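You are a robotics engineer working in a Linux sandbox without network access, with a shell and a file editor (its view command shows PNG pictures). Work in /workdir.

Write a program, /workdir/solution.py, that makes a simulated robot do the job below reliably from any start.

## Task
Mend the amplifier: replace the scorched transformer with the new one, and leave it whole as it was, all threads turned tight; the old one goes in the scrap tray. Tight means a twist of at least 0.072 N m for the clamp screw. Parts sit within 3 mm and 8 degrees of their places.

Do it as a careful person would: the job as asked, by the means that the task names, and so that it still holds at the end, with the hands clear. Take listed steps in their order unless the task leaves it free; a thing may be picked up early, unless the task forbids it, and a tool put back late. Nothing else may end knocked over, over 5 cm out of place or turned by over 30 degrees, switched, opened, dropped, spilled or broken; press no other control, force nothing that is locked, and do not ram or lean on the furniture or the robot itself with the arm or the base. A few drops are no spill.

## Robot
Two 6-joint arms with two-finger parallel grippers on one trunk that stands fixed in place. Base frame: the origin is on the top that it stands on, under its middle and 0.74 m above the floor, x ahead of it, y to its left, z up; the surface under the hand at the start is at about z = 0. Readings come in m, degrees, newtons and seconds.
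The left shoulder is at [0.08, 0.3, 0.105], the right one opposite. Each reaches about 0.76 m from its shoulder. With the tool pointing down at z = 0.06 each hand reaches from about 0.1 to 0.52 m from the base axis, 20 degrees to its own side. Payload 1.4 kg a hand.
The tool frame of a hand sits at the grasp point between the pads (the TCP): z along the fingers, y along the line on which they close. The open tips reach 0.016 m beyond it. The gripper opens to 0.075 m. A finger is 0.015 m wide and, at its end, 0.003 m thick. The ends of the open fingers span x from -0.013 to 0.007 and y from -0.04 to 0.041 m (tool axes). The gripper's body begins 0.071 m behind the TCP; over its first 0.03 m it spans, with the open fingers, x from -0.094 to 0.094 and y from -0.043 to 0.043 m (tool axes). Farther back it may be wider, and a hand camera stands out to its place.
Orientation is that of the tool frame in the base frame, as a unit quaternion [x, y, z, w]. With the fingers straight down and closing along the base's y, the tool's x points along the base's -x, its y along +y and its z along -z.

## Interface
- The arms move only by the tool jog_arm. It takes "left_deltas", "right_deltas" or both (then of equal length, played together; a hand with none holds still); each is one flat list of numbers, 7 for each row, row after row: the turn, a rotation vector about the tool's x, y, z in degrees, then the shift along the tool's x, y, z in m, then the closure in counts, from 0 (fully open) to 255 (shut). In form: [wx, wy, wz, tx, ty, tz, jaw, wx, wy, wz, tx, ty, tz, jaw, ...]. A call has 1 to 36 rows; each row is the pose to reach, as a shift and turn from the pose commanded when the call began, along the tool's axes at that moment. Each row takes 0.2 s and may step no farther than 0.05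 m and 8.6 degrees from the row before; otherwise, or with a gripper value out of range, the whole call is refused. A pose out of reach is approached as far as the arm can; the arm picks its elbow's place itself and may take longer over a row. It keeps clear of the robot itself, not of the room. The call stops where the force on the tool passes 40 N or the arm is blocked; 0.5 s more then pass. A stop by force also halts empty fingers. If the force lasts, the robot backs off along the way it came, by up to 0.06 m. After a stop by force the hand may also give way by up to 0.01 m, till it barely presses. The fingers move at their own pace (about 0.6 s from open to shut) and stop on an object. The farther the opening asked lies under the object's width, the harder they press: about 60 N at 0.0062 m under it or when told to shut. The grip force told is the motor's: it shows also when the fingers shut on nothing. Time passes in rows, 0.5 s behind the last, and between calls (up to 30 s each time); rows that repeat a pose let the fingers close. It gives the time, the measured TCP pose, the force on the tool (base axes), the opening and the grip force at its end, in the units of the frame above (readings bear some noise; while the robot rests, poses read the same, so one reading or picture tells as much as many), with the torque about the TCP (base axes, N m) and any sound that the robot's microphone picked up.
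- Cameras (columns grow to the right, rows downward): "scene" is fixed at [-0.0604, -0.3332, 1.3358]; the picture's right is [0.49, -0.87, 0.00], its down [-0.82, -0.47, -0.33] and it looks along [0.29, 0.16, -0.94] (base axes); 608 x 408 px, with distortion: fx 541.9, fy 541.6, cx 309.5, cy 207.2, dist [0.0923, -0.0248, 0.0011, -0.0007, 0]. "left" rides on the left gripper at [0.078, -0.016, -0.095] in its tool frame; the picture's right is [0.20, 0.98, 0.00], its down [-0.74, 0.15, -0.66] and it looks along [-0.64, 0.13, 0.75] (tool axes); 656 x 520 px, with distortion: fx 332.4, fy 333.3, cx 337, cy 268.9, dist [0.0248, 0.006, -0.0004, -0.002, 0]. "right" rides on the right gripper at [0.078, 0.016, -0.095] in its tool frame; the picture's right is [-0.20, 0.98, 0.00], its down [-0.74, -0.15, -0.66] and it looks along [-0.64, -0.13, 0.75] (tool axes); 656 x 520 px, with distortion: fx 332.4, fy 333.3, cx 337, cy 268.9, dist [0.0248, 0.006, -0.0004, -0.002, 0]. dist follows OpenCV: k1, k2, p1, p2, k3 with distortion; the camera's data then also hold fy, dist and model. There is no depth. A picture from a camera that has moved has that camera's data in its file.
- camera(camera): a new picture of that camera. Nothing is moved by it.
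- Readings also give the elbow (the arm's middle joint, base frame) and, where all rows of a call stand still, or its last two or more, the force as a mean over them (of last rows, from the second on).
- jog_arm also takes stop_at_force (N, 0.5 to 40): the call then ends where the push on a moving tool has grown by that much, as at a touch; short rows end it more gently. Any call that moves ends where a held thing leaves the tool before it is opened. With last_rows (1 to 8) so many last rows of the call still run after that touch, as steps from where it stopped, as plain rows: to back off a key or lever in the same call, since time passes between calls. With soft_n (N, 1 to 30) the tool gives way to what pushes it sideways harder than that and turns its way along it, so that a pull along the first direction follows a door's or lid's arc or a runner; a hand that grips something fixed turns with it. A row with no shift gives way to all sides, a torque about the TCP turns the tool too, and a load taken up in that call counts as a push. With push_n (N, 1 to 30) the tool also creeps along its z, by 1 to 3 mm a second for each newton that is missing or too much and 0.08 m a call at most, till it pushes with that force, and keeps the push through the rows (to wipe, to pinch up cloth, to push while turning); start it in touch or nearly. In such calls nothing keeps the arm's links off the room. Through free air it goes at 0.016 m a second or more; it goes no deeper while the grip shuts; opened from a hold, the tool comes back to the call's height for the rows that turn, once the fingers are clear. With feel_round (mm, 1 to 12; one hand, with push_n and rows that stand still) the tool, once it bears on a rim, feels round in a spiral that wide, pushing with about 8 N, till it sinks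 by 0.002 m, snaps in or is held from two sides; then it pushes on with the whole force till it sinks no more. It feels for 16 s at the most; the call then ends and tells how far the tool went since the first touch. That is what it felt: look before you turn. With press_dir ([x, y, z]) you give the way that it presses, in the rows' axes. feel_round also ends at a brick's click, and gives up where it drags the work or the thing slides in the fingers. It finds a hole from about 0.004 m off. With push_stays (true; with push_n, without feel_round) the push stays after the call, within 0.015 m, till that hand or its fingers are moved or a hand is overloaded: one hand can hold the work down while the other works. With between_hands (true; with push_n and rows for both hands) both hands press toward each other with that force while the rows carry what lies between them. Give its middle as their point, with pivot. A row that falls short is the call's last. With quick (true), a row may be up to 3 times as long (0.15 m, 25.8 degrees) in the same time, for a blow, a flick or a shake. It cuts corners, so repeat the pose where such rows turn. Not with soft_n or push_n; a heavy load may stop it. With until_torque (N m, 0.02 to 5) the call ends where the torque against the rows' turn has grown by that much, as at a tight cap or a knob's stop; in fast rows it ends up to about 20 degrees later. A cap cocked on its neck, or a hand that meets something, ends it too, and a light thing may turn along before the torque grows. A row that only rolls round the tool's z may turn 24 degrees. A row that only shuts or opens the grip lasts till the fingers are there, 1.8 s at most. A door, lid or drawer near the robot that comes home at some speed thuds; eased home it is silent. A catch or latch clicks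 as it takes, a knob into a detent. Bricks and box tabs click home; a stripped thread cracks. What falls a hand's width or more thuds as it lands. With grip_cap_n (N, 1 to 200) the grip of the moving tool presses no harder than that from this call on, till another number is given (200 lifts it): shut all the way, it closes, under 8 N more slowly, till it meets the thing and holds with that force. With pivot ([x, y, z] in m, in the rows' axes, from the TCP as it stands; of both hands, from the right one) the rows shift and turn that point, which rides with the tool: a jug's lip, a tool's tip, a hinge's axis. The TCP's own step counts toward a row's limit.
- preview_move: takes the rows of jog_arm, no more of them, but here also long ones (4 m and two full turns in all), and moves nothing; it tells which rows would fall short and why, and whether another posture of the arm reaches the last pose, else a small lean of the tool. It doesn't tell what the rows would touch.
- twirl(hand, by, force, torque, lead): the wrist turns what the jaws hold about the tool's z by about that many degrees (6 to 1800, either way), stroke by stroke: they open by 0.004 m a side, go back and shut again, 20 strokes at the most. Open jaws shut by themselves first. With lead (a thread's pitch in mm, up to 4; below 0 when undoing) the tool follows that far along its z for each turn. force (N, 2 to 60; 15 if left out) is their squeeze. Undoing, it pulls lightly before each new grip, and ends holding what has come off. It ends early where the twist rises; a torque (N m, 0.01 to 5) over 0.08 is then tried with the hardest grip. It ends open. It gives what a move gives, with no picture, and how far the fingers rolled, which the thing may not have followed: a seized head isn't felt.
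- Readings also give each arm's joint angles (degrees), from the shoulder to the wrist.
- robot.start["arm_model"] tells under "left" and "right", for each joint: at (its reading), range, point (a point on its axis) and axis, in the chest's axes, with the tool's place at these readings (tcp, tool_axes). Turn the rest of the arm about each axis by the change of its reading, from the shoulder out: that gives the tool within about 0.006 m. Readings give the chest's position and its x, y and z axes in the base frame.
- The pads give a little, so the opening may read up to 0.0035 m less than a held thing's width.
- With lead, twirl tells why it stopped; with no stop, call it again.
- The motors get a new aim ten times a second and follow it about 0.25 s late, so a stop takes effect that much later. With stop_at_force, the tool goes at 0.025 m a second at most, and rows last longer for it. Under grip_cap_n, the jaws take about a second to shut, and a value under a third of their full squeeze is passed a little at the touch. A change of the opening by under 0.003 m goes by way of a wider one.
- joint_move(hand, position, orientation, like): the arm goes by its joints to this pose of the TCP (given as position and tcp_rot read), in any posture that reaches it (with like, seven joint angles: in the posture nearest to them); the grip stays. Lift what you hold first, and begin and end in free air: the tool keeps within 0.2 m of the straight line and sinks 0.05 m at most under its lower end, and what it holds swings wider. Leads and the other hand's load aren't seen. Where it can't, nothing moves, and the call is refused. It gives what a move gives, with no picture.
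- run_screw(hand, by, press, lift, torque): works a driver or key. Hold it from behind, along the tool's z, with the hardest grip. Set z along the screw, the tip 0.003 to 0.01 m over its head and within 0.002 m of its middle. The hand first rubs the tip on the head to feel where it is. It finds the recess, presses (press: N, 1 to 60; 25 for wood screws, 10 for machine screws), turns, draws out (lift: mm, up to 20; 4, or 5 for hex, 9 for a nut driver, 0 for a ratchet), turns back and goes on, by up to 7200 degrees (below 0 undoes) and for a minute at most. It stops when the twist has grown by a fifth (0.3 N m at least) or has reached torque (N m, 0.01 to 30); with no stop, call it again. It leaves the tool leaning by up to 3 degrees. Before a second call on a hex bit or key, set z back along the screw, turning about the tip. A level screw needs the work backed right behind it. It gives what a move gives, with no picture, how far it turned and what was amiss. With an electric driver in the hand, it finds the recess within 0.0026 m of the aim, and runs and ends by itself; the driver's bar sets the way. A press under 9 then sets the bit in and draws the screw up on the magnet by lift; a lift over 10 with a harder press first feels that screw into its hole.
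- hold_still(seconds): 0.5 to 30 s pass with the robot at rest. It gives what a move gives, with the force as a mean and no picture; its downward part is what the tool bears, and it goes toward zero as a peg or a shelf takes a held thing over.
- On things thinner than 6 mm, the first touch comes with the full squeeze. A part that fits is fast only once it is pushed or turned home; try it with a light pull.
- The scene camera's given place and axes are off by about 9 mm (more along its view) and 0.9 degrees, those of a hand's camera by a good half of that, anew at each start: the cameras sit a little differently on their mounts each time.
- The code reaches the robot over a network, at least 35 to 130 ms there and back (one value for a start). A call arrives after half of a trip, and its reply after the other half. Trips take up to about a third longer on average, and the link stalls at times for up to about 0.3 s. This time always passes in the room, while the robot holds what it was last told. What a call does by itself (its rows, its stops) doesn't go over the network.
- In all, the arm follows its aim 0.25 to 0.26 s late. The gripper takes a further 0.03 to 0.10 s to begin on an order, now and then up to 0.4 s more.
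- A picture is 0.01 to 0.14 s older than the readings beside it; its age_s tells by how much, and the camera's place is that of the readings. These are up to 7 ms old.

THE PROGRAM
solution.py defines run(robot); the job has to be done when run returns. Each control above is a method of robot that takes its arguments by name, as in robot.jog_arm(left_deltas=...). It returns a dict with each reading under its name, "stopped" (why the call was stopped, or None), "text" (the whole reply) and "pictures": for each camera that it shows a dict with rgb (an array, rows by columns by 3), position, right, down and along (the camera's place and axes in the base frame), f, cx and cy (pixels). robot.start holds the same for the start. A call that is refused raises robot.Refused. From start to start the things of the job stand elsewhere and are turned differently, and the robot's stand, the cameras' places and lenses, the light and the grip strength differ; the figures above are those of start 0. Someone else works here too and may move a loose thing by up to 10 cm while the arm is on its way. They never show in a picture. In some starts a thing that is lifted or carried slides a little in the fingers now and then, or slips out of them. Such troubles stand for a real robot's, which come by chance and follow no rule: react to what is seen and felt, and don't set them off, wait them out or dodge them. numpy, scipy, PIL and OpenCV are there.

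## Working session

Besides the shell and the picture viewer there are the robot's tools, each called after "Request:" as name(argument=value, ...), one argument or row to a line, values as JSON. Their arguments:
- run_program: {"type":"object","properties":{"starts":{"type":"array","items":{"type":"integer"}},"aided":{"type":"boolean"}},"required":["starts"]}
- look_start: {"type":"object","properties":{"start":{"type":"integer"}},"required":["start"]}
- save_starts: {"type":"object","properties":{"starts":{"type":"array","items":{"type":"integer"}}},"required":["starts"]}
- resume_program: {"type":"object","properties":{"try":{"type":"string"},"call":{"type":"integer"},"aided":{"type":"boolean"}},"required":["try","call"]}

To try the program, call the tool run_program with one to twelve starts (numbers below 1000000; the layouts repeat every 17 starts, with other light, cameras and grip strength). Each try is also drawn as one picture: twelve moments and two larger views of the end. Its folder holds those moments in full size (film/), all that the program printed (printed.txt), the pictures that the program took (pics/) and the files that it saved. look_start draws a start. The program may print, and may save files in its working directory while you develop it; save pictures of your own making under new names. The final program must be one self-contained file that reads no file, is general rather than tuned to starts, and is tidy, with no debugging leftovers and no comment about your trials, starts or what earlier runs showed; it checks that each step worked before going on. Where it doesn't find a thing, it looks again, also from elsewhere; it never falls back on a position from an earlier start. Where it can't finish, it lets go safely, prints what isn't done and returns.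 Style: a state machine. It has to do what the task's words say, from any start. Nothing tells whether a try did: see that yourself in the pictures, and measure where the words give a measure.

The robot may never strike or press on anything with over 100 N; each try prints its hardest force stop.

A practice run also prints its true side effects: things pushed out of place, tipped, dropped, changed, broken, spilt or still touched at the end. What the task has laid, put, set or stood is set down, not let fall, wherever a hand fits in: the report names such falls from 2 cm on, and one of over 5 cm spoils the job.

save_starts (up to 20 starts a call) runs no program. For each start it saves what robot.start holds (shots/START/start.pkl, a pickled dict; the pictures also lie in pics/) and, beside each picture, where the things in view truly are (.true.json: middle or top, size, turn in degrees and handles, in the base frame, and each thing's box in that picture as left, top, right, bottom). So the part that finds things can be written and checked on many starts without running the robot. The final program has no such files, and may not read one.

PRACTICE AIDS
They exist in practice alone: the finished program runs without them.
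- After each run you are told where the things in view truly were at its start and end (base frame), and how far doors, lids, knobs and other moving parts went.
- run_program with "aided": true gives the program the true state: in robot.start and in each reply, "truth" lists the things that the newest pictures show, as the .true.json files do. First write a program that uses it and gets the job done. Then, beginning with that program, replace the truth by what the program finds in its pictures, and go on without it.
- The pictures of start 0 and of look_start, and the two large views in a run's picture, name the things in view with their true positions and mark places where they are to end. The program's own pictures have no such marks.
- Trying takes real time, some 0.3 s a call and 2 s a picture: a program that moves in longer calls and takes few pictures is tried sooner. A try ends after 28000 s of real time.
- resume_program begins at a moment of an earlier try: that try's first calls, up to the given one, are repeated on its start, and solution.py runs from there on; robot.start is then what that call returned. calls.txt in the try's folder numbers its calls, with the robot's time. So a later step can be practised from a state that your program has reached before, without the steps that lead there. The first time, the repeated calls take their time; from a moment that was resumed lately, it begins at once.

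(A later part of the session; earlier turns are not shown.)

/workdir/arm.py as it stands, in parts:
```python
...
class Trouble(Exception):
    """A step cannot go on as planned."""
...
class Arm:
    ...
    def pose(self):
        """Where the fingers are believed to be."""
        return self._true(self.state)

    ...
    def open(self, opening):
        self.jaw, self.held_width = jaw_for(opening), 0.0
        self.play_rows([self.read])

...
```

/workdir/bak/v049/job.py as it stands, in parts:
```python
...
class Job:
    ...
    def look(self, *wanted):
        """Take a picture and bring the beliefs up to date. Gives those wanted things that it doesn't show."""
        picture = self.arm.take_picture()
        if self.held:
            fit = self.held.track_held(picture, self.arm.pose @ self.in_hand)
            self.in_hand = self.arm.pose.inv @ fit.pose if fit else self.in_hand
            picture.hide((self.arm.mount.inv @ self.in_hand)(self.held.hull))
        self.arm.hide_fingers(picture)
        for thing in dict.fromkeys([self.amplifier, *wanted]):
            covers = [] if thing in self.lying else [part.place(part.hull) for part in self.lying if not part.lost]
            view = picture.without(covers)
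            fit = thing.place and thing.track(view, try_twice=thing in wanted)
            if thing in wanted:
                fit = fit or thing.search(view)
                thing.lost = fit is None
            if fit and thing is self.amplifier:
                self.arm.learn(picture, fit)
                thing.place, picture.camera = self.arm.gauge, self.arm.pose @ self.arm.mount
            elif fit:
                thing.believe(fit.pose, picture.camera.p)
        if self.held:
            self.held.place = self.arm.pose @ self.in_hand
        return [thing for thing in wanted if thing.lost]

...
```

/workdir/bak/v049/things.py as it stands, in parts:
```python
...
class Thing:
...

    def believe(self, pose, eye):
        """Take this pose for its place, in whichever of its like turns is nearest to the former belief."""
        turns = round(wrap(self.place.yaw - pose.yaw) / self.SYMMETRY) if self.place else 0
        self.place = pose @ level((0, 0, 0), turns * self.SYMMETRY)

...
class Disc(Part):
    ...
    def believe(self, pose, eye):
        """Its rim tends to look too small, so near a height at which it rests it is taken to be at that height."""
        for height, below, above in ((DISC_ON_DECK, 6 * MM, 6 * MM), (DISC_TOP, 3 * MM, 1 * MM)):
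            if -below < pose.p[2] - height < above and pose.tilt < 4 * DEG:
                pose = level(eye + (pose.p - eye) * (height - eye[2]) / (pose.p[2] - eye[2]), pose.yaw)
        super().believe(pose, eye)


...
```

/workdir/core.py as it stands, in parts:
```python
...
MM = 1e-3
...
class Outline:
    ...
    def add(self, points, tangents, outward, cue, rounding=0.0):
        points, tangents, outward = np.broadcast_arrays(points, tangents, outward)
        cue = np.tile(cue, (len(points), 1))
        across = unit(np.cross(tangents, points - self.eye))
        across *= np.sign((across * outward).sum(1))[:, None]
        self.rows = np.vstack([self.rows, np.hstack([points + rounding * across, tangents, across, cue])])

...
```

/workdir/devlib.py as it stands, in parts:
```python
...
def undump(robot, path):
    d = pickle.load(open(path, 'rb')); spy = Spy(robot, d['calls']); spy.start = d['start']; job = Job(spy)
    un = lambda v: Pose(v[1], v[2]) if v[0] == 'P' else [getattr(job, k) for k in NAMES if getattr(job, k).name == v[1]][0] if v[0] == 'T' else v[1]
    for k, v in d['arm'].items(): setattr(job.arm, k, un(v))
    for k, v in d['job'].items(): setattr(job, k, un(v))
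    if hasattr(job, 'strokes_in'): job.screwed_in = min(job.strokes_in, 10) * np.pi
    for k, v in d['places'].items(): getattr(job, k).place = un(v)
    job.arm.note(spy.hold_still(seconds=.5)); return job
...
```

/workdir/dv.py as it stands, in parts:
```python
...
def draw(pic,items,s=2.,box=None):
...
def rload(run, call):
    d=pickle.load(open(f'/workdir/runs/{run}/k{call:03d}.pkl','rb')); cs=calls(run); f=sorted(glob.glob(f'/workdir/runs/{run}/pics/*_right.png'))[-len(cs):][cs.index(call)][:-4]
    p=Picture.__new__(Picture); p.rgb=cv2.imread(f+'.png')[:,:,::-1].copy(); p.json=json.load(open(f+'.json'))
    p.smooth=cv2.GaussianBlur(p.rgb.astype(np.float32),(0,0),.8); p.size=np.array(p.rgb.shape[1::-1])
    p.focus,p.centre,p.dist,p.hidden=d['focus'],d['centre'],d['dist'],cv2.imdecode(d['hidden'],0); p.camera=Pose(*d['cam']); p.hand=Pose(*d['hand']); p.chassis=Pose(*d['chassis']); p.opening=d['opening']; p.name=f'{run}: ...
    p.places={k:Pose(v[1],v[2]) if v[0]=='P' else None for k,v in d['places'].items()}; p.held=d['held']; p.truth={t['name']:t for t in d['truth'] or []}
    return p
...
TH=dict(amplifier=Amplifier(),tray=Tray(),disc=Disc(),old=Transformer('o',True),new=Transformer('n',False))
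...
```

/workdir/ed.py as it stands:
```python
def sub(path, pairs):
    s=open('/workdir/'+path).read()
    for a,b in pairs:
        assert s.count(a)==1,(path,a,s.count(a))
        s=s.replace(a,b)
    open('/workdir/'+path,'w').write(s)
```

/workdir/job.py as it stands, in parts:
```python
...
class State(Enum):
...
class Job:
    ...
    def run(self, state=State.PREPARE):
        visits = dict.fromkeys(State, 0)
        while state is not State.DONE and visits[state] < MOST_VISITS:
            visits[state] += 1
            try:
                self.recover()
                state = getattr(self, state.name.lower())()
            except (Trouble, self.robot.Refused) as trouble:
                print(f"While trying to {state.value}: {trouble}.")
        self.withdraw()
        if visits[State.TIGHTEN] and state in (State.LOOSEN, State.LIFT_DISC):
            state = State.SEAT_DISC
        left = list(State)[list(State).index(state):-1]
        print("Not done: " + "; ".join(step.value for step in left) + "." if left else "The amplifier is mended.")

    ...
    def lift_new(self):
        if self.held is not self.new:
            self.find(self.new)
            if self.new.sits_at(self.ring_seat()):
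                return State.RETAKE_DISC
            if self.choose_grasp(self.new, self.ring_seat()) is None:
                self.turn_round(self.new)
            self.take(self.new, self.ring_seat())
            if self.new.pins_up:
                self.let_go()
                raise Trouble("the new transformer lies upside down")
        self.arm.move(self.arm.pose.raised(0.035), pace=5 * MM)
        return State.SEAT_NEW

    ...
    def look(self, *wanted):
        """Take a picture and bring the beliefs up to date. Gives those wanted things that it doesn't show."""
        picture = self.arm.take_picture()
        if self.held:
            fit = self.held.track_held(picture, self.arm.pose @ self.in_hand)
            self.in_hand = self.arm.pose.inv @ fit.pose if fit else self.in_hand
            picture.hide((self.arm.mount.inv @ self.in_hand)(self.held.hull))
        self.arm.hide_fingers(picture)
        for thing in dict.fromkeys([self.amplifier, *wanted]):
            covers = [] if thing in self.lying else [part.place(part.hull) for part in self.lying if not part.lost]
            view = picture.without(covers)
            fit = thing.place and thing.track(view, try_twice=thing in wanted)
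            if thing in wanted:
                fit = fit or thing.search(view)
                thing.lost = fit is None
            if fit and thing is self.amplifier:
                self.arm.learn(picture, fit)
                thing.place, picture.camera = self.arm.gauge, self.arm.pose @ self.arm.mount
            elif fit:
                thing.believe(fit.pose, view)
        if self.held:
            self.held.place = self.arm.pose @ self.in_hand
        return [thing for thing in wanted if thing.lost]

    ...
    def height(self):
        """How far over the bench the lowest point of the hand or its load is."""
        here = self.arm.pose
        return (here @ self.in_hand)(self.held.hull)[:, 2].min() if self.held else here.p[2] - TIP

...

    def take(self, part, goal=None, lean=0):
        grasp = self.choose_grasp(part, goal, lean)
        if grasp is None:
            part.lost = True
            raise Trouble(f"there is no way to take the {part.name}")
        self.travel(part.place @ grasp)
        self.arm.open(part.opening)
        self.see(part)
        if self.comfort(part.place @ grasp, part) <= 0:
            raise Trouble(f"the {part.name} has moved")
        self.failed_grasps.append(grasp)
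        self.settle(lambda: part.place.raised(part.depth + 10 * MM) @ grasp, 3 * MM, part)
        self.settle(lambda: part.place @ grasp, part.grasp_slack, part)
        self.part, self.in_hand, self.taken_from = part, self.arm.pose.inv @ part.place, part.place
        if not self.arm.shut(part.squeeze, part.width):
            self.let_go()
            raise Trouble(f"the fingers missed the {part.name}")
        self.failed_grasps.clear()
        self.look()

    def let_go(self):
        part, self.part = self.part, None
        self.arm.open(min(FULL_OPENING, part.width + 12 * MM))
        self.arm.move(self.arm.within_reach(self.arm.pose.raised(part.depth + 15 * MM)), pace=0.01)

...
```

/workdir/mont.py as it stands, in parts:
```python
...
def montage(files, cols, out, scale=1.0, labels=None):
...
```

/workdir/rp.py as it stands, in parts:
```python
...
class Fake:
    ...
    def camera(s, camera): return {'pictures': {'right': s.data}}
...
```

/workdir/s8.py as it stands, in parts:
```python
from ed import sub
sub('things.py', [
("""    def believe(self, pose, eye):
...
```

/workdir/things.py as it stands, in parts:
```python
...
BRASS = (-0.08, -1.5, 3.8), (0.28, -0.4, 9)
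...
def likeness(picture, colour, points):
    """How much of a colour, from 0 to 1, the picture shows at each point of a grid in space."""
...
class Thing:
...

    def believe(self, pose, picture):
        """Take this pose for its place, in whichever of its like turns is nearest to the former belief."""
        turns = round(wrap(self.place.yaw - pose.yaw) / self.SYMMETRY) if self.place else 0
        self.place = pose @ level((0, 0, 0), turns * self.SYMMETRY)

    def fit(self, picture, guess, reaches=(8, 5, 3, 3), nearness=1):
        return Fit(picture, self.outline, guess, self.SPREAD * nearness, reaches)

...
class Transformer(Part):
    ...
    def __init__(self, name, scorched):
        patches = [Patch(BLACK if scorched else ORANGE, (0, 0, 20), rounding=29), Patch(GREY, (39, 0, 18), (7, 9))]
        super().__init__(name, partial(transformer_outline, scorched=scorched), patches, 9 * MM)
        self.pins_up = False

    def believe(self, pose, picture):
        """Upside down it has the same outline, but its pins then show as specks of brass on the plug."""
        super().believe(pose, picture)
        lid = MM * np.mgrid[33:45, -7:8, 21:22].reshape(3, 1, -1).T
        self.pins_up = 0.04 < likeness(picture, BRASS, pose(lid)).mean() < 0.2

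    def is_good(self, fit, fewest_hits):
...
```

```bash
cd /workdir && for k in 28 31 23 34; do echo "--- $k"; grep -E "^ L|^==|TROUBLE|DROP|^grasp" runs/050_start$k/log.txt | awk '/DROP new/{f=1} f' | sed -E 's/amp [0-9]+\/[0-9]+ \[[^]]*\] \|//; s/  +/ /g' | cut -c1-200 | head -14; done
```

```text
--- 28
DROP new transformer 0.41
!! TROUBLE dropped ['seat_new:1040', 'insert:1283', 'travel:1225', 'swing:813', 'play_rows:1475']
 L199 tip [ 28.6 -41.1 132. ] new - | SEARCH new - TRUE [ 341. -394. 24.] 180 -117.0
 L201 tip [125.5 -18.2 134.5] new - | SEARCH new 102/133 [ 341.8 -382.5 9.1 0.3 -108.3] TRUE [ 341. -394. 24.] 180 -117.0
== SEAT_NEW call 201 04:09:44
== LIFT_NEW call 201 04:09:44
 L203 tip [250. 6. 133.4] new 122/125 [ -1. -0.4 0.4 -1.1 -0.1 -13.2] TRUE [ 341. -394. 24.] 180 -117.0
grasp (-165, 0)
grasp (-165, 0)
 L206 tip [267.9 51.2 89.7] new 122/129 [-0.5 0.6 1.6 2.2 -2.5 4.8] TRUE [ 341. -394. 24.] 180 -117.0
 L208 tip [267.6 52.9 51.9] new 117/129 [-0.2 0.4 -0.2 2. -0.8 0.1] TRUE [ 341. -394. 24.] 180 -117.0
 L210 tip [267. 50.6 17.6] amp - | new 99/124 [-0.4 0.5 -1.2 0.8 0.6 -0.1] TRUE [ 341. -394. 24.] 180 -117.0
 L212 tip [266.1 51.1 17.3] new 96/128 [-0.1 -0.7 0.7 -0.3 0. -0.3] | amp 46/69 [-0.4 -0.5 -0.9 -0.2 0.2 0.1] HELD in [ 0.1 -0.1 24.4] at [265.8 51.5 10.2 4.9 -31. ] TRUE [ 341. -394. 24.] 180 -117.0
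== SEAT_NEW call 213 04:10:31
--- 31
DROP new transformer 0.41
!! TROUBLE dropped ['seat_new:1040', 'insert:1283', 'travel:1225', 'swing:813', 'play_rows:1475']
 L212 tip [ 32.1 -35.1 131.6] new - | SEARCH new - TRUE [ 414. -144. 15.] 180 16.0
 L214 tip [137. 38. 137.2] new - | SEARCH new - TRUE [ 414. -144. 15.] 180 16.0
 L216 tip [-100.4 54. 129.2] new - | SEARCH new - TRUE [ 414. -144. 15.] 180 16.0
 L218 tip [300.9 55.8 133.6] amp - | new - | SEARCH new - TRUE [ 414. -144. 15.] 180 16.0
 L220 tip [ 7.7 -31.1 131. ] new - | SEARCH new 93/118 [ 394.8 -151.3 0.2 0.3 26.6] TRUE [ 414. -144. 15.] 180 16.0
== SEAT_NEW call 220 04:12:08
== LIFT_NEW call 220 04:12:08
 L222 tip [ 73. 130. 135.9] new 113/129 [ -1.1 0.8 0.1 -0.2 0.4 -11.3] TRUE [ 414. -144. 15.] 180 16.0
grasp (30, 7)
grasp (30, 7)
 L225 tip [ 51.3 178.8 90. ] amp - | new 111/133 [-0.2 0.1 0.4 0.7 -1.7 -1.8] TRUE [ 414. -144. 15.] 180 16.0
 L227 tip [ 53. 178.4 41.4] amp - | new 102/130 [-1.9 0. 0.9 -1.3 1.5 0.5] TRUE [ 414. -144. 15.] 180 16.0
--- 23
DROP new transformer 0.71
!! TROUBLE dropped ['seat_new:1040', 'insert:1283', 'travel:1225', 'swing:813', 'play_rows:1475']
 L196 tip [ 11.3 -50.7 134.5] new - | SEARCH new - TRUE [ 291. -326. 56.] 102 -91.0
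 L198 tip [ 28.2 -14.6 133. ] new - | SEARCH new - TRUE [ 291. -326. 56.] 102 -91.0
 L200 tip [-204.4 12.6 131.7] amp - | new - | SEARCH new - TRUE [ 291. -326. 56.] 102 -91.0
 L202 tip [194.9 -10.2 136.2] new - | SEARCH new - TRUE [ 291. -326. 56.] 102 -91.0
 L204 tip [-98.7 -77.8 132.6] new - | SEARCH new - TRUE [ 291. -326. 56.] 102 -91.0
 L206 tip [ 15.3 104.9 135.2] new - | SEARCH new - TRUE [ 291. -326. 56.] 102 -91.0
 L208 tip [218.7 81.6 130.2] new - | SEARCH new - TRUE [ 291. -326. 56.] 102 -91.0
 L210 tip [ 28.2 -16.6 135.7] new - | SEARCH new - TRUE [ 291. -326. 56.] 102 -91.0
 L212 tip [-206.5 11.6 132.5] amp - | new - | SEARCH new - TRUE [ 291. -326. 56.] 102 -91.0
 L214 tip [196.3 -11.4 135.4] new - | SEARCH new - TRUE [ 291. -326. 56.] 102 -91.0
 L216 tip [-98.6 -77. 132.8] new - | SEARCH new - TRUE [ 291. -326. 56.] 102 -91.0
 L218 tip [ 15.7 105.1 135.1] new - | SEARCH new - TRUE [ 291. -326. 56.] 102 -91.0
--- 34
DROP new transformer 0.52
!! TROUBLE dropped ['seat_new:1040', 'insert:1283', 'travel:1225', 'swing:813', 'play_rows:1475']
 L212 tip [ 44.3 -27.8 132.6] new - | SEARCH new - TRUE [ 394. -233. 25.] 90 -135.0
 L214 tip [ 94.3 12.8 133.7] new - | SEARCH new - TRUE [ 394. -233. 25.] 90 -135.0
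 L216 tip [-111.3 -90.1 132.1] new - | SEARCH new - TRUE [ 394. -233. 25.] 90 -135.0
 L218 tip [229. 113.2 137.1] new - | SEARCH new - TRUE [ 394. -233. 25.] 90 -135.0
 L220 tip [ 26.9 -110.7 131.8] new - | SEARCH new - TRUE [ 394. -233. 25.] 90 -135.0
 L222 tip [ 17.5 107.8 136.6] new - | SEARCH new - TRUE [ 394. -233. 25.] 90 -135.0
 L224 tip [198.3 202.7 130.4] amp - | new - | SEARCH new - TRUE [ 394. -233. 25.] 90 -135.0
 L226 tip [ 94.8 13.6 131.1] new - | SEARCH new - TRUE [ 394. -233. 25.] 90 -135.0
 L228 tip [-115. -90.7 133.8] amp - | new - | SEARCH new - TRUE [ 394. -233. 25.] 90 -135.0
 L230 tip [231.9 110.9 133. ] new - | SEARCH new - TRUE [ 394. -233. 25.] 90 -135.0
 L232 tip [ 27.7 -107.1 134. ] new - | SEARCH new - TRUE [ 394. -233. 25.] 90 -135.0
 L234 tip [ 15.1 106.9 134.2] new - | SEARCH new - TRUE [ 394. -233. 25.] 90 -135.0
```

```bash
cd /workdir && for r in $(ls runs | cut -d_ -f1 | sort -u); do n=$(ls -d runs/${r}_* | wc -l); f=$(grep -l "dropped\." runs/${r}_*/printed.txt 2>/dev/null | wc -l); m=$(grep -l "mended\|Not done" runs/${r}_*/printed.txt 2>/dev/null | wc -l); [ $m -gt 0 ] && echo "$r n=$n ended=$m forced=$f"; done | tr '\n' ';'; echo; grep -H "slipped" runs/*/printed.txt | sed 's/printed.txt://; s/While trying to //; s/: the load has slipped out of the fingers.//' | cut -c6-
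```

```text
015 n=3 ended=3 forced=0;016 n=3 ended=3 forced=0;023 n=6 ended=6 forced=0;024 n=12 ended=12 forced=0;031 n=12 ended=12 forced=0;033 n=1 ended=1 forced=1;034 n=1 ended=1 forced=1;035 n=1 ended=1 forced=1;036 n=12 ended=12 forced=0;038 n=1 ended=1 forced=1;039 n=1 ended=1 forced=0;040 n=1 ended=1 forced=0;041 n=12 ended=12 forced=0;042 n=6 ended=6 forced=0;043 n=12 ended=12 forced=0;044 n=2 ended=2 forced=0;045 n=1 ended=1 forced=0;046 n=1 ended=1 forced=0;047 n=12 ended=12 forced=0;048 n=12 ended=12 forced=12;049 n=12 ended=12 forced=0;050 n=12 ended=12 forced=12;
016_start1/plug the new transformer in
024_start30/lift the clamp disc off
028_start33/    raise Trouble("the load has slipped out of the fingers")
028_start33/<run_path>.Trouble: the load has slipped out of the fingers
031_start34/put the clamp disc back
031_start42/plug the new transformer in
033_start42/lift the scorched transformer out
035_start42/lay the clamp disc aside
036_start42/lift the clamp disc off
036_start48/plug the new transformer in
043_start115/lift the clamp disc off
043_start123/put the clamp disc back
043_start123/put the clamp disc back
043_start125/plug the new transformer in
047_start134/lay the scorched transformer in the scrap tray
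048_start22/plug the new transformer in
050_start34/lift the scorched transformer out
```

```bash
cd /workdir && cat > t31.py <<'EOF'
from dv import *
ims=[]
for run,c,k in (('050_start28',210,'new'),('050_start31',227,'new'),('050_start29',159,'old'),('050_start32',165,'old'),('050_start35',169,'old'),('050_start23',198,'new')):
    p=rload(run,c)
    ims.append(draw(p,[(TH[k].outline,p.places[k])],1.))
montage(ims,3,'/workdir/view/a.png',.8,None)
EOF
python t31.py; grep -E "^ L|^==|TROUBLE|DROP|^grasp" runs/050_start30/log.txt | awk '/L178/{f=1} f' | sed -E 's/amp [0-9]+\/[0-9]+ \[[^]]*\] \|//; s/  +/ /g' | cut -c1-200 | head -24;  grep -E "^ L|^==|TROUBLE|DROP|^grasp" runs/050_start31/log.txt | grep -B5 "new transformer is not to be" | cut -c1-200
```

```text
 L178 tip [-94.5 -21.9 133.5] sco 100/109 [-0.3 -0.9 0.4 -1.1 -2.1 -0.4] TRUE [444. -36. 15.] 180 -157.0
== LIFT_OLD call 178 04:08:48
 L180 tip [-189.3 -112.5 132.2] amp - | scr 123/133 [-0.5 -0.2 -1.1 -0.3 -0.2 -0.2]
grasp (-150, 14)
 L183 tip [-139. 41.3 91.8] amp - | sco 85/95 [-1.4 0.8 0.3 -1.7 5.1 1.4] TRUE [444. -36. 15.] 180 -157.0
 L185 tip [-140.9 42.5 45.1] amp - | sco 88/107 [-0. -1.3 0. -1.2 2.3 0.3] TRUE [444. -36. 15.] 180 -157.0
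 L187 tip [-140. 41. 42.2] amp - | sco 95/108 [ 2. 0.9 -0.8 3.8 -5.2 -1.5] TRUE [444. -36. 15.] 180 -157.0
 L189 tip [-141.8 41.6 41.9] amp - | sco 78/107 [-1.8 -1.1 1.2 -3.7 4.7 1.4] TRUE [444. -36. 15.] 180 -157.0
 L191 tip [-139.6 42.9 44.1] amp - | sco 94/108 [ 1.6 1. -1.3 3.8 -4.6 -1.5] TRUE [444. -36. 15.] 180 -157.0
 L193 tip [-141.1 42.4 41.7] amp - | sco 81/107 [-1.6 -1.1 1.4 -3.7 4.8 1.5] TRUE [444. -36. 15.] 180 -157.0
 L195 tip [-140. 42. 44.2] amp - | sco 95/108 [ 1.6 1.2 -1.2 3.9 -5.1 -1.5] TRUE [444. -36. 15.] 180 -157.0
 L197 tip [-140.9 42. 9.3] amp - | sco 68/94 [ -1.9 -0.8 1.2 -5.7 -3.6 166.7] TRUE [444. -36. 15.] 180 -157.0
 L199 tip [-151.7 25.5 12.4] amp - | sco - | SEARCH sco - TRUE [454. -39. 15.] 180 -134.0
!! TROUBLE the scorched transformer is not to be seen ['lift_old:1012', 'take:1249', 'settle:1231', 'see:1132']
 L187 tip [204.1 120.6 131.9] amp - | new 118/128 [-1.2 -5.4 -4.7 -1.6 -0.6 -1.1] TRUE [ 414. -293.   18.] 10 93.0
grasp (165, 0)
grasp (165, 0)
 L190 tip [210.  167.6  94.6] amp 70/101 [ 1.9 -1.4 -1.2 -0.3  0.1  0.2] | new 108/123 [-1.4  0.1  0.6 -0.9 -2.6 -0.6] TRUE [ 414. -293.   18.] 10 93.0
 L192 tip [211.  167.3  43.2] amp - | new - | SEARCH new - TRUE [ 402. -208.   15.] 0 99.0
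!! TROUBLE the new transformer is not to be seen ['lift_new:1030', 'take:1248', 'settle:1231', 'see:1132']
```

View /workdir/view/a.png

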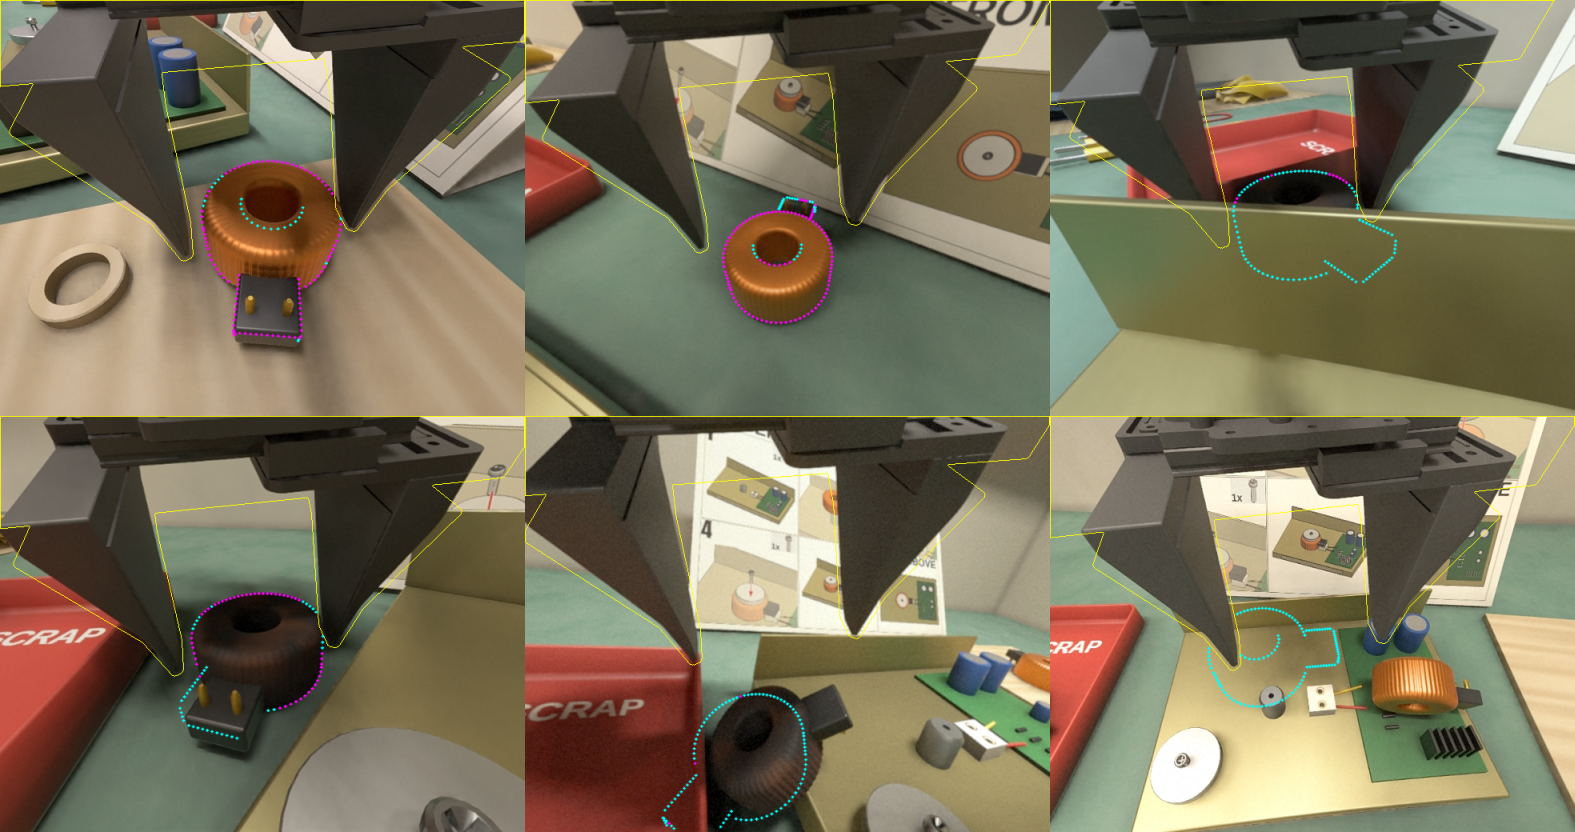

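```bash
cd /workdir && for r in 016_start1 031_start42 036_start48 048_start22 047_start134 050_start34; do echo "--- $r"; grep -E "^ L|TROUBLE|thud" runs/$r/log.txt | grep -B3 -A5 -m1 "slipped" | sed -E 's/amp [0-9]+\/[0-9]+ \[[^]]*\] \|?//; s/  +/ /g' | cut -c1-210; tail -1 runs/$r/printed.txt | cut -c1-100; done; cat runs/043_start125/printed.txt
```

```text
--- 016_start1
 L173 tip [291.3 62.9 50.3] amp - | new 130/131 [-0.9 -0.3 0. -0.2 0.4 0.2] TRUE [ 366. -371. 24.] 0 -11.0
 L175 tip [289.7 63.5 17.3] amp - | new 123/127 [-0.8 0.8 0.1 -0.3 0.4 0.1] TRUE [ 366. -371. 24.] 0 -11.0
 L177 tip [289. 63.4 15.9] amp - HELD 117/129 in [ 0.3 -0.1 22.9] at [289.2 63.2 9.4 0.6 75.8] TRUE [ 366. -371. 24.] 0 -11.0
!! TROUBLE the load has slipped out of the fingers ['seat_new:910', 'insert:1126', 'travel:1066', 'move:690', 'play_rows:681']
 L181 tip [289.1 65.2 88.1] new 104/112 [-2.6 -4.8 -0.1 0.3 -1. 7.7] TRUE [ 362. -377. 24.] 0 -17.0
 L184 tip [293.7 60.9 83.9] new 132/133 [ -0.2 -0.2 0.5 0.1 0.1 -14.2] TRUE [ 362. -377. 24.] 0 -17.0
 L186 tip [295.2 59.2 50.9] amp - | new 130/131 [-1.3 -0.4 -0.4 -0.3 0.5 0.2] TRUE [ 362. -377. 24.] 0 -17.0
 L188 tip [294.4 61.3 17.9] amp - | new 118/126 [-0.4 0.5 0.2 -0.2 0.2 0.1] TRUE [ 362. -377. 24.] 0 -17.0
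 L190 tip [292.9 59.9 16.2] amp - | new 117/122 [-0.3 0.3 -0.3 -0. 0. -0. ] TRUE [ 362. -377. 24.] 0 -17.0
The amplifier is mended.
--- 031_start42
 L158 tip [135.4 164.6 38.4] amp - | new 119/129 [-0.6 0.8 0.1 0.6 -0.1 -0.5] TRUE [ 466. -236. 15.] 0 68.0
 L160 tip [136.7 164.1 6.9] amp - | new 109/123 [-0.3 0.2 0.2 0.6 -0.2 -0.4] TRUE [ 466. -236. 15.] 0 68.0
 L162 tip [136.2 164.1 6.6] new 111/128 [ 0.4 -0.1 0.1 -0.6 -0.1 0.1] | amp - HELD in [ 1.3 -0.8 24.8] at [134.9 163.8 -1. 1.1 141.5] TRUE [ 466. -236. 15.] 0 68.0
!! TROUBLE the load has slipped out of the fingers ['seat_new:974', 'insert:1202', 'travel:1145', 'move:755', 'play_rows:743']
 L167 tip [127.6 114.1 132.5] new - | SEARCH new 124/132 [ 449. -249.2 0.2 2.3 68.4] TRUE [ 465. -237. 15.] 0 68.0
 L169 tip [128.2 113.5 133.5] new 127/132 [-0.1 -0.1 0.1 -0.4 -0.1 -0.3] TRUE [ 465. -237. 15.] 0 68.0
 L172 tip [136.2 163. 84.6] new 106/130 [-0.9 -1.3 -1.2 -2.7 -1.9 -1.6] TRUE [ 465. -237. 15.] 0 68.0
 L174 tip [137.1 163. 39.2] amp - | new 114/129 [-0.8 0.8 0.1 0.3 0.1 1.7] TRUE [ 465. -237. 15.] 0 68.0
 L176 tip [137.7 163.7 7.8] amp - | new 109/124 [-0.2 -0.4 -0.2 0.9 -0.2 -0.6] TRUE [ 465. -237. 15.] 0 68.0
The amplifier is mended.
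--- 036_start48
 L168 tip [212.6 165.2 41.9] amp - | new 118/123 [0.1 0.5 0.4 0. 0.1 0.6] TRUE [ 414. -293. 18.] 10 93.0
 L170 tip [212.3 166.6 10.8] amp - | new 110/117 [-0.4 0.6 0.5 1.1 0.3 0. ] TRUE [ 414. -293. 18.] 10 93.0
 L172 tip [212.8 166. 9.9] new 105/122 [ 0.6 -0.5 1. 0. -0.1 -0.1] | amp - HELD in [ 0.2 -0.6 23.2] at [213.7 165.3 4. 11.2 176.8] TRUE [ 414. -293. 18.] 10 93.0
!! TROUBLE the load has slipped out of the fingers ['seat_new:992', 'insert:1223', 'travel:1164', 'move:769', 'play_rows:757']
 L177 tip [206.9 115.5 132. ] amp - | new - | SEARCH new 116/126 [ 398.9 -322.6 5.3 14. 102.7] TRUE [ 409. -304. 19.] 13 103.0
 L179 tip [217.4 113.6 132.5] amp - | new 118/127 [-0.1 -0. -0.2 -0.4 -0. -0.3] TRUE [ 409. -304. 19.] 13 103.0
 L182 tip [224.2 163.4 87.1] amp - | new 103/120 [-0.8 -0.4 -0.5 -0.9 -2.6 -0.5] TRUE [ 409. -304. 19.] 13 103.0
 L184 tip [225.9 162.5 44.4] amp - | new 115/123 [-0.6 0.8 0.1 -0.2 0.1 0.7] TRUE [ 409. -304. 19.] 13 103.0
 L186 tip [224.1 160.8 12.2] amp - | new 115/122 [-0.2 0.9 0.6 0.5 -0.3 0.1] TRUE [ 409. -304. 19.] 13 103.0
The amplifier is mended.
--- 048_start22
 L211 tip [21.4 53.1 64.4] new 99/121 [-0.1 0.3 -0. 0.2 -0.7 0.5] TRUE [ 285. -172. 37.] 0 -116.0
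 L213 tip [19.8 53.4 32.4] new 97/115 [-0.3 -0.3 0.1 -0.6 -0.1 -1. ] TRUE [ 285. -172. 37.] 0 -116.0
 L215 tip [19.3 53.5 32.2] new 96/122 [ 0.7 -0.7 -0.2 -0.2 -0.9 0.5] | HELD in [10.2 -1. 22.9] at [ 22.8 46.8 22.9 0.6 -24.9] TRUE [ 286. -172. 37.] 0 -116.0
!! TROUBLE the load has slipped out of the fingers ['seat_new:1021', 'insert:1263', 'travel:1204', 'move:790', 'play_rows:1456', 'play_rows:778']
 L220 tip [ 50.5 2.8 133.1] new - | SEARCH new 111/123 [ 284.3 -158.1 20.6 2.3 -114.5] TRUE [ 282. -172. 37.] 0 -114.0
 L222 tip [ 48.8 3.6 133.1] new 113/123 [ 0. 0.2 -0.2 0.3 0. 0.1] TRUE [ 282. -172. 37.] 0 -114.0
 L225 tip [19.7 49.9 91.6] new 95/121 [-1.7 -0.7 2.9 0.7 -0.1 -0.3] TRUE [ 282. -172. 37.] 0 -114.0
 L227 tip [20.1 49.7 65.2] new 105/121 [-0.1 0.2 -0. 0.4 -0.4 0.4] TRUE [ 282. -172. 37.] 0 -114.0
 L229 tip [21.4 49.1 31.5] new 97/117 [-0. -0.2 -0.2 -0.5 -0.4 -0.8] TRUE [ 282. -172. 37.] 0 -114.0
The amplifier is mended.
--- 047_start134
 L150 tip [-4.1 0.3 65.1] sco 87/106 [ 0. -0.2 0.1 -0.4 -0.1 -0.1] TRUE [351. -91. 37.] 0 -102.0
 L152 tip [-5.3 1.6 29.3] sco 84/100 [-0.3 -0.4 0.2 -0.4 0. -0.2] TRUE [351. -91. 37.] 0 -102.0
 L154 tip [-6. 1.3 29.1] sco 87/103 [ 0.6 -1.3 0.3 -0.1 0.1 -0.3] | HELD in [ 9. -0.2 20.1] at [ 1.2 -0.4 23.2 0.6 -0.3] TRUE [351. -91. 37.] 0 -102.0
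!! TROUBLE the load has slipped out of the fingers ['scrap_old:995', 'set_down:1235', 'travel:1195', 'move:781', 'play_rows:769']
 L159 tip [ 38.2 -33.9 133.3] sco - | SEARCH sco 102/106 [ 373.2 -83.7 22. 4.9 -100.1] TRUE [350. -90. 37.] 0 -101.0
 L161 tip [-101.5 -133.6 131.3] scr 114/133 [-0.4 1.7 -1.5 -0. -0.4 0. ]
 L164 tip [-9.3 2.2 91.9] sco 84/102 [-1.5 -1.1 0.9 -3.1 3.5 -2. ] TRUE [350. -90. 37.] 0 -101.0
 L166 tip [-5.8 -0.8 62.5] sco 86/106 [ 0. -0.1 0. -0.1 0. -0. ] TRUE [350. -90. 37.] 0 -101.0
 L168 tip [-6.1 0.3 33.5] sco 94/104 [-0.2 -0.2 0.1 -0.3 0. -0.2] TRUE [350. -90. 37.] 0 -101.0
The amplifier is mended.
--- 050_start34
 L163 tip [-65.3 7.3 66. ] sco 94/106 [-0.2 0. 0. -0.2 -0.2 0.1] TRUE [ 312. -105. 37.] 0 -118.0
 L165 tip [-66.6 5.4 29.6] sco 91/99 [ 0.1 -0.1 0.1 -0.3 0.2 -0.6] TRUE [ 312. -105. 37.] 0 -118.0
 L167 tip [-66.1 5.5 29.3] sco 90/106 [-0.4 1.4 0.6 0.1 0.2 -0.2] | HELD in [ 9. -0.2 19.7] at [-60.8 0.2 23.5 0.7 -3.1] TRUE [ 312. -105. 37.] 0 -118.0
!! TROUBLE the load has slipped out of the fingers ['lift_old:1013', 'move:803', 'play_rows:1476', 'play_rows:791']
 L172 tip [-17.2 -23.4 132.5] sco 96/107 [ 1.9 0.8 -36.9 5.1 -5. 4.6] TRUE [ 311. -105. 37.] 0 -117.0
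 L174 tip [-159.6 -75.3 134.8] scr 109/128 [ 0.2 0.4 -0.4 -0.1 -0. 0.1]
 L177 tip [-68.9 7.2 91. ] sco 90/105 [-1.6 -1.1 1.4 -4.6 4.3 -2.7] TRUE [ 311. -105. 37.] 0 -117.0
 L179 tip [-64.3 2.9 63.7] sco 94/105 [-0.3 0.1 0.1 -0.3 0.3 -0.1] TRUE [ 311. -105. 37.] 0 -117.0
 L181 tip [-64.6 4.7 32.9] sco 91/101 [ 0.2 -0.3 -0.2 -0.4 0.1 -0.7] TRUE [ 311. -105. 37.] 0 -117.0
Not done: pick up the new transformer; plug the new transformer in; pick the clamp disc up again; pu
While trying to plug the new transformer in: the load has slipped out of the fingers.
The clamp screw went in by 5.23 turns, to 0.20 N m.
The amplifier is mended.
```

```bash
cd /workdir && cat > s9.py <<'EOF'
from ed import sub
sub('things.py', [
("""    def believe(self, pose, picture):
        \"\"\"Take this pose""", """    def believe(self, pose, eye):
        \"\"\"Take this pose"""),
("""        self.pins_up = False

    def believe(self, pose, picture):
        \"\"\"Upside down it has the same outline, but its pins then show as specks of brass on the plug.\"\"\"
        super().believe(pose, picture)
        lid = MM * np.mgrid[33:45, -7:8, 21:22].reshape(3, 1, -1).T
        self.pins_up = 0.04 < likeness(picture, BRASS, pose(lid)).mean() < 0.2
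""", ""),
("""    def believe(self, pose, picture):
        \"\"\"Its rim tends to look too small, so near a height at which it rests it is taken to be at that height.\"\"\"
        eye = picture.camera.p
""", """    def believe(self, pose, eye):
        \"\"\"Its rim tends to look too small, so near a height at which it rests it is taken to be at that height.\"\"\"
"""),
("        super().believe(pose, picture)\n", "        super().believe(pose, eye)\n"),
])
sub('job.py', [
("thing.believe(fit.pose, view)", "thing.believe(fit.pose, picture.camera.p)"),
("""            if self.new.pins_up:
                self.let_go()
                raise Trouble("the new transformer lies upside down")
""", ""),
("""    def take(self, part, goal=None, lean=0):
""", """    def take(self, part, goal=None, lean=0):
        \"\"\"Grip a part, watching it all the way; only the scorched one is too dark to watch between the fingers.\"\"\"
"""),
("part.grasp_slack, part)", "part.grasp_slack, *([] if part is self.old else [part]))"),
])
EOF
python s9.py && diff <(cat bak/v049/things.py bak/v049/job.py) <(cat things.py job.py); grep "^== TIGHTEN\|^== SEAT_DISC" runs/050_start28/log.txt; ls runs/050_start28/job_*; tail -12 runs/050_start28/calls.txt | cut -c1-80
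```

```text
89c89
<         return fit if self.is_good(fit, self.TRUST * self.FEWEST_HITS) else None
---
>         return fit if self.is_good(fit, self.FEWEST_HITS * (1 if self.lost else self.TRUST)) else None
151c151,152
<         """Poses of the hand in the part's frame, each with how awkward it is."""
---
>         """Poses of the hand in the part's frame, each with how awkward it is. A tilted part allows more lean."""
>         leans = [lean for lean in range(0, 36, 7) if lean < 22 + self.place.tilt / DEG]
154c155
<                 for heading in self.headings for lean in (0, 7, 14, 21)]
---
>                 for heading in self.headings for lean in leans]
169a171,174
>     def is_good(self, fit, fewest_hits):
>         afloat = self.lost and fit.pose(self.hull)[:, 2].min() > 0.05
>         return super().is_good(fit, fewest_hits) and not afloat
> 
295a301
>         """Find whatever is lost. A part that has slipped out may lie anywhere along the way it was carried."""
297c303,305
<             self.part.place, self.part.lost, self.part = self.arm.pose @ self.in_hand, True, None
---
>             part, self.part = self.part, None
>             part.place, part.lost = self.arm.pose @ self.in_hand, True
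>             part.search_range = Part.search_range + np.linalg.norm((part.place.p - self.taken_from.p)[:2])
499c507
<         """1 where the hand has ample room at this pose: in its joints, from the amplifier and from other parts."""
---
>         """1 where the hand has ample room at this pose: in its joints and from the things around it."""
503c511,512
<         gap = min(self.amplifier.gap(points), *(other.gap(points) for other in self.lying if other is not part))
---
>         gap = min(self.amplifier.gap(points), hand(CAMERA_BODY)[:, 2].min() - TRAY[1, 2] * MM,
>                   *(other.gap(points) for other in self.lying if other is not part))
525c534
<         """How the held transformer is to touch down, in the tray's frame: tilted only if the reach asks it.
---
>         """How the held transformer is to touch down, in the tray's frame: tilted only if the hand needs it.
532c541
<         for tilt in np.arange(0, 13, 3) * DEG:
---
>         for tilt in np.array([0, 3, 6, 9, 12, -6, -12]) * DEG:
541c550
<                         awkwardness = tilt + 0.1 * abs(turn) + 0.5 * (x * np.cos(bearing) + y * np.sin(bearing))
---
>                         awkwardness = abs(tilt) + 0.1 * abs(turn) + 0.5 * (x * np.cos(bearing) + y * np.sin(bearing))
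581a591
>         """Grip a part, watching it all the way; only the scorched one is too dark to watch between the fingers."""
593c603
<         self.settle(lambda: part.place @ grasp, part.grasp_slack, part)
---
>         self.settle(lambda: part.place @ grasp, part.grasp_slack, *([] if part is self.old else [part]))
== SEAT_DISC call 241 04:12:09
runs/050_start28/job_0.pkl
runs/050_start28/job_110.pkl
runs/050_start28/job_122.pkl
runs/050_start28/job_132.pkl
runs/050_start28/job_145.pkl
runs/050_start28/job_150.pkl
runs/050_start28/job_155.pkl
runs/050_start28/job_167.pkl
runs/050_start28/job_172.pkl
runs/050_start28/job_181.pkl
runs/050_start28/job_19.pkl
runs/050_start28/job_194.pkl
runs/050_start28/job_2.pkl
runs/050_start28/job_201.pkl
runs/050_start28/job_213.pkl
runs/050_start28/job_230.pkl
runs/050_start28/job_241.pkl
244 377.5 s camera
245 378.9 s jog_arm
246 378.9 s camera
247 381.7 s jog_arm
248 381.7 s camera
249 383.4 s jog_arm
250 385.2 s jog_arm
251 386.4 s jog_arm
252 386.4 s camera
253 387.4 s jog_arm
254 388.2 s jog_arm
255 391.4 s jog_arm
```

```bash
cd /workdir && cat > exp.py <<'EOF'
def run(robot):
    job = undump(robot, '/workdir/runs/050_start28/job_241.pkl')
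    job.run(State.SEAT_DISC)
EOF
sh mk && python -c "import solution"
```

```text
(no output)
```

Request:
resume_program(
  try="050_start28",
  call=241,
  aided=true,
)

```text
start 28: the program ran to its end; ended at 618 s after 249 calls; force stops 0; side effects: none; picture: runs/051_start28/film.png
truly, at the start (base frame, m): amplifier chassis middle [0.287, -0.157, 0.031], turned -86.0 degrees; new transformer middle [0.381, -0.412, 0.024], turned 41.0 degrees; clamp disc middle [0.276, -0.122, 0.053], turned -86.0 degrees; clamp screw middle [0.276, -0.122, 0.052], turned -86.0 degrees; scorched transformer middle [0.277, -0.132, 0.037], turned -86.0 degrees; scrap top [0.377, 0.147, 0.004], turned -97.0 degrees; yellow test lead middle [0.32, 0.32, 0.003]; leaflet middle [0.558, -0.181, 0.133], turned -90.0 degrees; scrap tray middle [0.377, 0.147, 0.015], turned -97.0 degrees; red test lead middle [0.319, 0.43, 0.003]; spares board middle [0.298, -0.424, 0.011], turned -94.0 degrees; yellow plug middle [0.196, 0.293, 0.007], turned -90.0 degrees; cross screwdriver middle [0.293, -0.486, 0.024], turned -4.0 degrees; red plug middle [0.206, 0.457, 0.007], turned -90.0 degrees; blue test lead middle [0.319, -0.61, 0.003]; yellow polishing cloth middle [0.519, 0.61, 0.017], its own corners [[0.501, 0.616, 0.001], [0.475, 0.54, 0.001], [0.579, 0.601, 0.001], [0.61, 0.663, 0.001]], 22% lying open
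truly, at the end (base frame, m): amplifier chassis middle [0.287, -0.157, 0.031], turned -86.0 degrees; new transformer middle [0.277, -0.131, 0.04], turned -86.0 degrees; clamp disc middle [0.276, -0.122, 0.055], turned -64.0 degrees; clamp screw middle [0.277, -0.122, 0.054], turned 106.0 degrees; scorched transformer middle [0.352, 0.143, 0.019], turned -110.0 degrees; scrap top [0.377, 0.147, 0.004], turned -97.0 degrees; red test lead middle [0.319, 0.43, 0.003]; yellow test lead middle [0.32, 0.32, 0.003]; spares board middle [0.298, -0.424, 0.011], turned -94.0 degrees; yellow plug middle [0.196, 0.347, 0.007], turned -90.0 degrees; cross screwdriver middle [0.293, -0.486, 0.024], turned -4.0 degrees; yellow plug middle [0.196, 0.293, 0.007], turned -90.0 degrees; leaflet middle [0.558, -0.181, 0.133], turned -90.0 degrees; yellow polishing cloth middle [0.519, 0.61, 0.017], its own corners [[0.501, 0.616, 0.001], [0.475, 0.54, 0.001], [0.579, 0.601, 0.001], [0.61, 0.663, 0.001]], 22% lying open; scrap tray middle [0.377, 0.147, 0.015], turned -97.0 degrees; blue test lead middle [0.319, -0.61, 0.003]
While trying to turn the clamp screw tight: the hand doesn't get where it should.
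The screw's thread has not caught right.
While trying to undo the clamp screw: the hand doesn't get where it should.
While trying to undo the clamp screw: the hand doesn't get where it should.
While trying to undo the clamp screw: the hand doesn't get where it should.
While trying to undo the clamp screw: the hand doesn't get where it should.
While trying to undo the clamp screw: the hand doesn't get where it should.
While trying to undo the clamp screw: the hand doesn't get where it should.
While trying to undo the clamp screw: the hand doesn't get where it should.
Not done: put the clamp disc back; turn the clamp screw tight.
```

```bash
cd /workdir && : > exp.py && cat core.py shapes.py things.py arm.py job.py > solution.py && python -c "import solution" && echo "long lines: $(awk 'length>120' solution.py | wc -l)" && (python -m pyflakes solution.py 2>/dev/null || true) && python - <<'EOF'
import ast, re
src = open('/workdir/solution.py').read(); tree = ast.parse(src)
names = set()
for n in ast.walk(tree):
    if isinstance(n, (ast.FunctionDef, ast.ClassDef)): names.add(n.name)
    elif isinstance(n, ast.Name) and isinstance(n.ctx, ast.Store): names.add(n.id)
    elif isinstance(n, ast.Attribute) and isinstance(n.ctx, ast.Store): names.add(n.attr)
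print('used once:', sorted(n for n in names if len(re.findall(r'\b'+re.escape(n)+r'\b', src)) < 2))
print('suspicious:', re.findall(r'.*(?:open\(["\']|pickle|truth|json|import os|trial|earlier run).*', src))
EOF
mkdir -p bak/v052 && cp core.py shapes.py things.py arm.py job.py solution.py bak/v052/ && wc -l solution.py && md5sum solution.py
```

```text
long lines: 0
used once: ['__call__', '__matmul__', 'lift_disc', 'lift_new', 'lift_old', 'loosen', 'park_disc', 'prepare', 'retake_disc', 'scrap_old', 'seat_disc', 'seat_new', 'survey', 'tighten']
suspicious: []
1370 solution.py
5957c3e43bed477e321be6225c9a4206  solution.py
```

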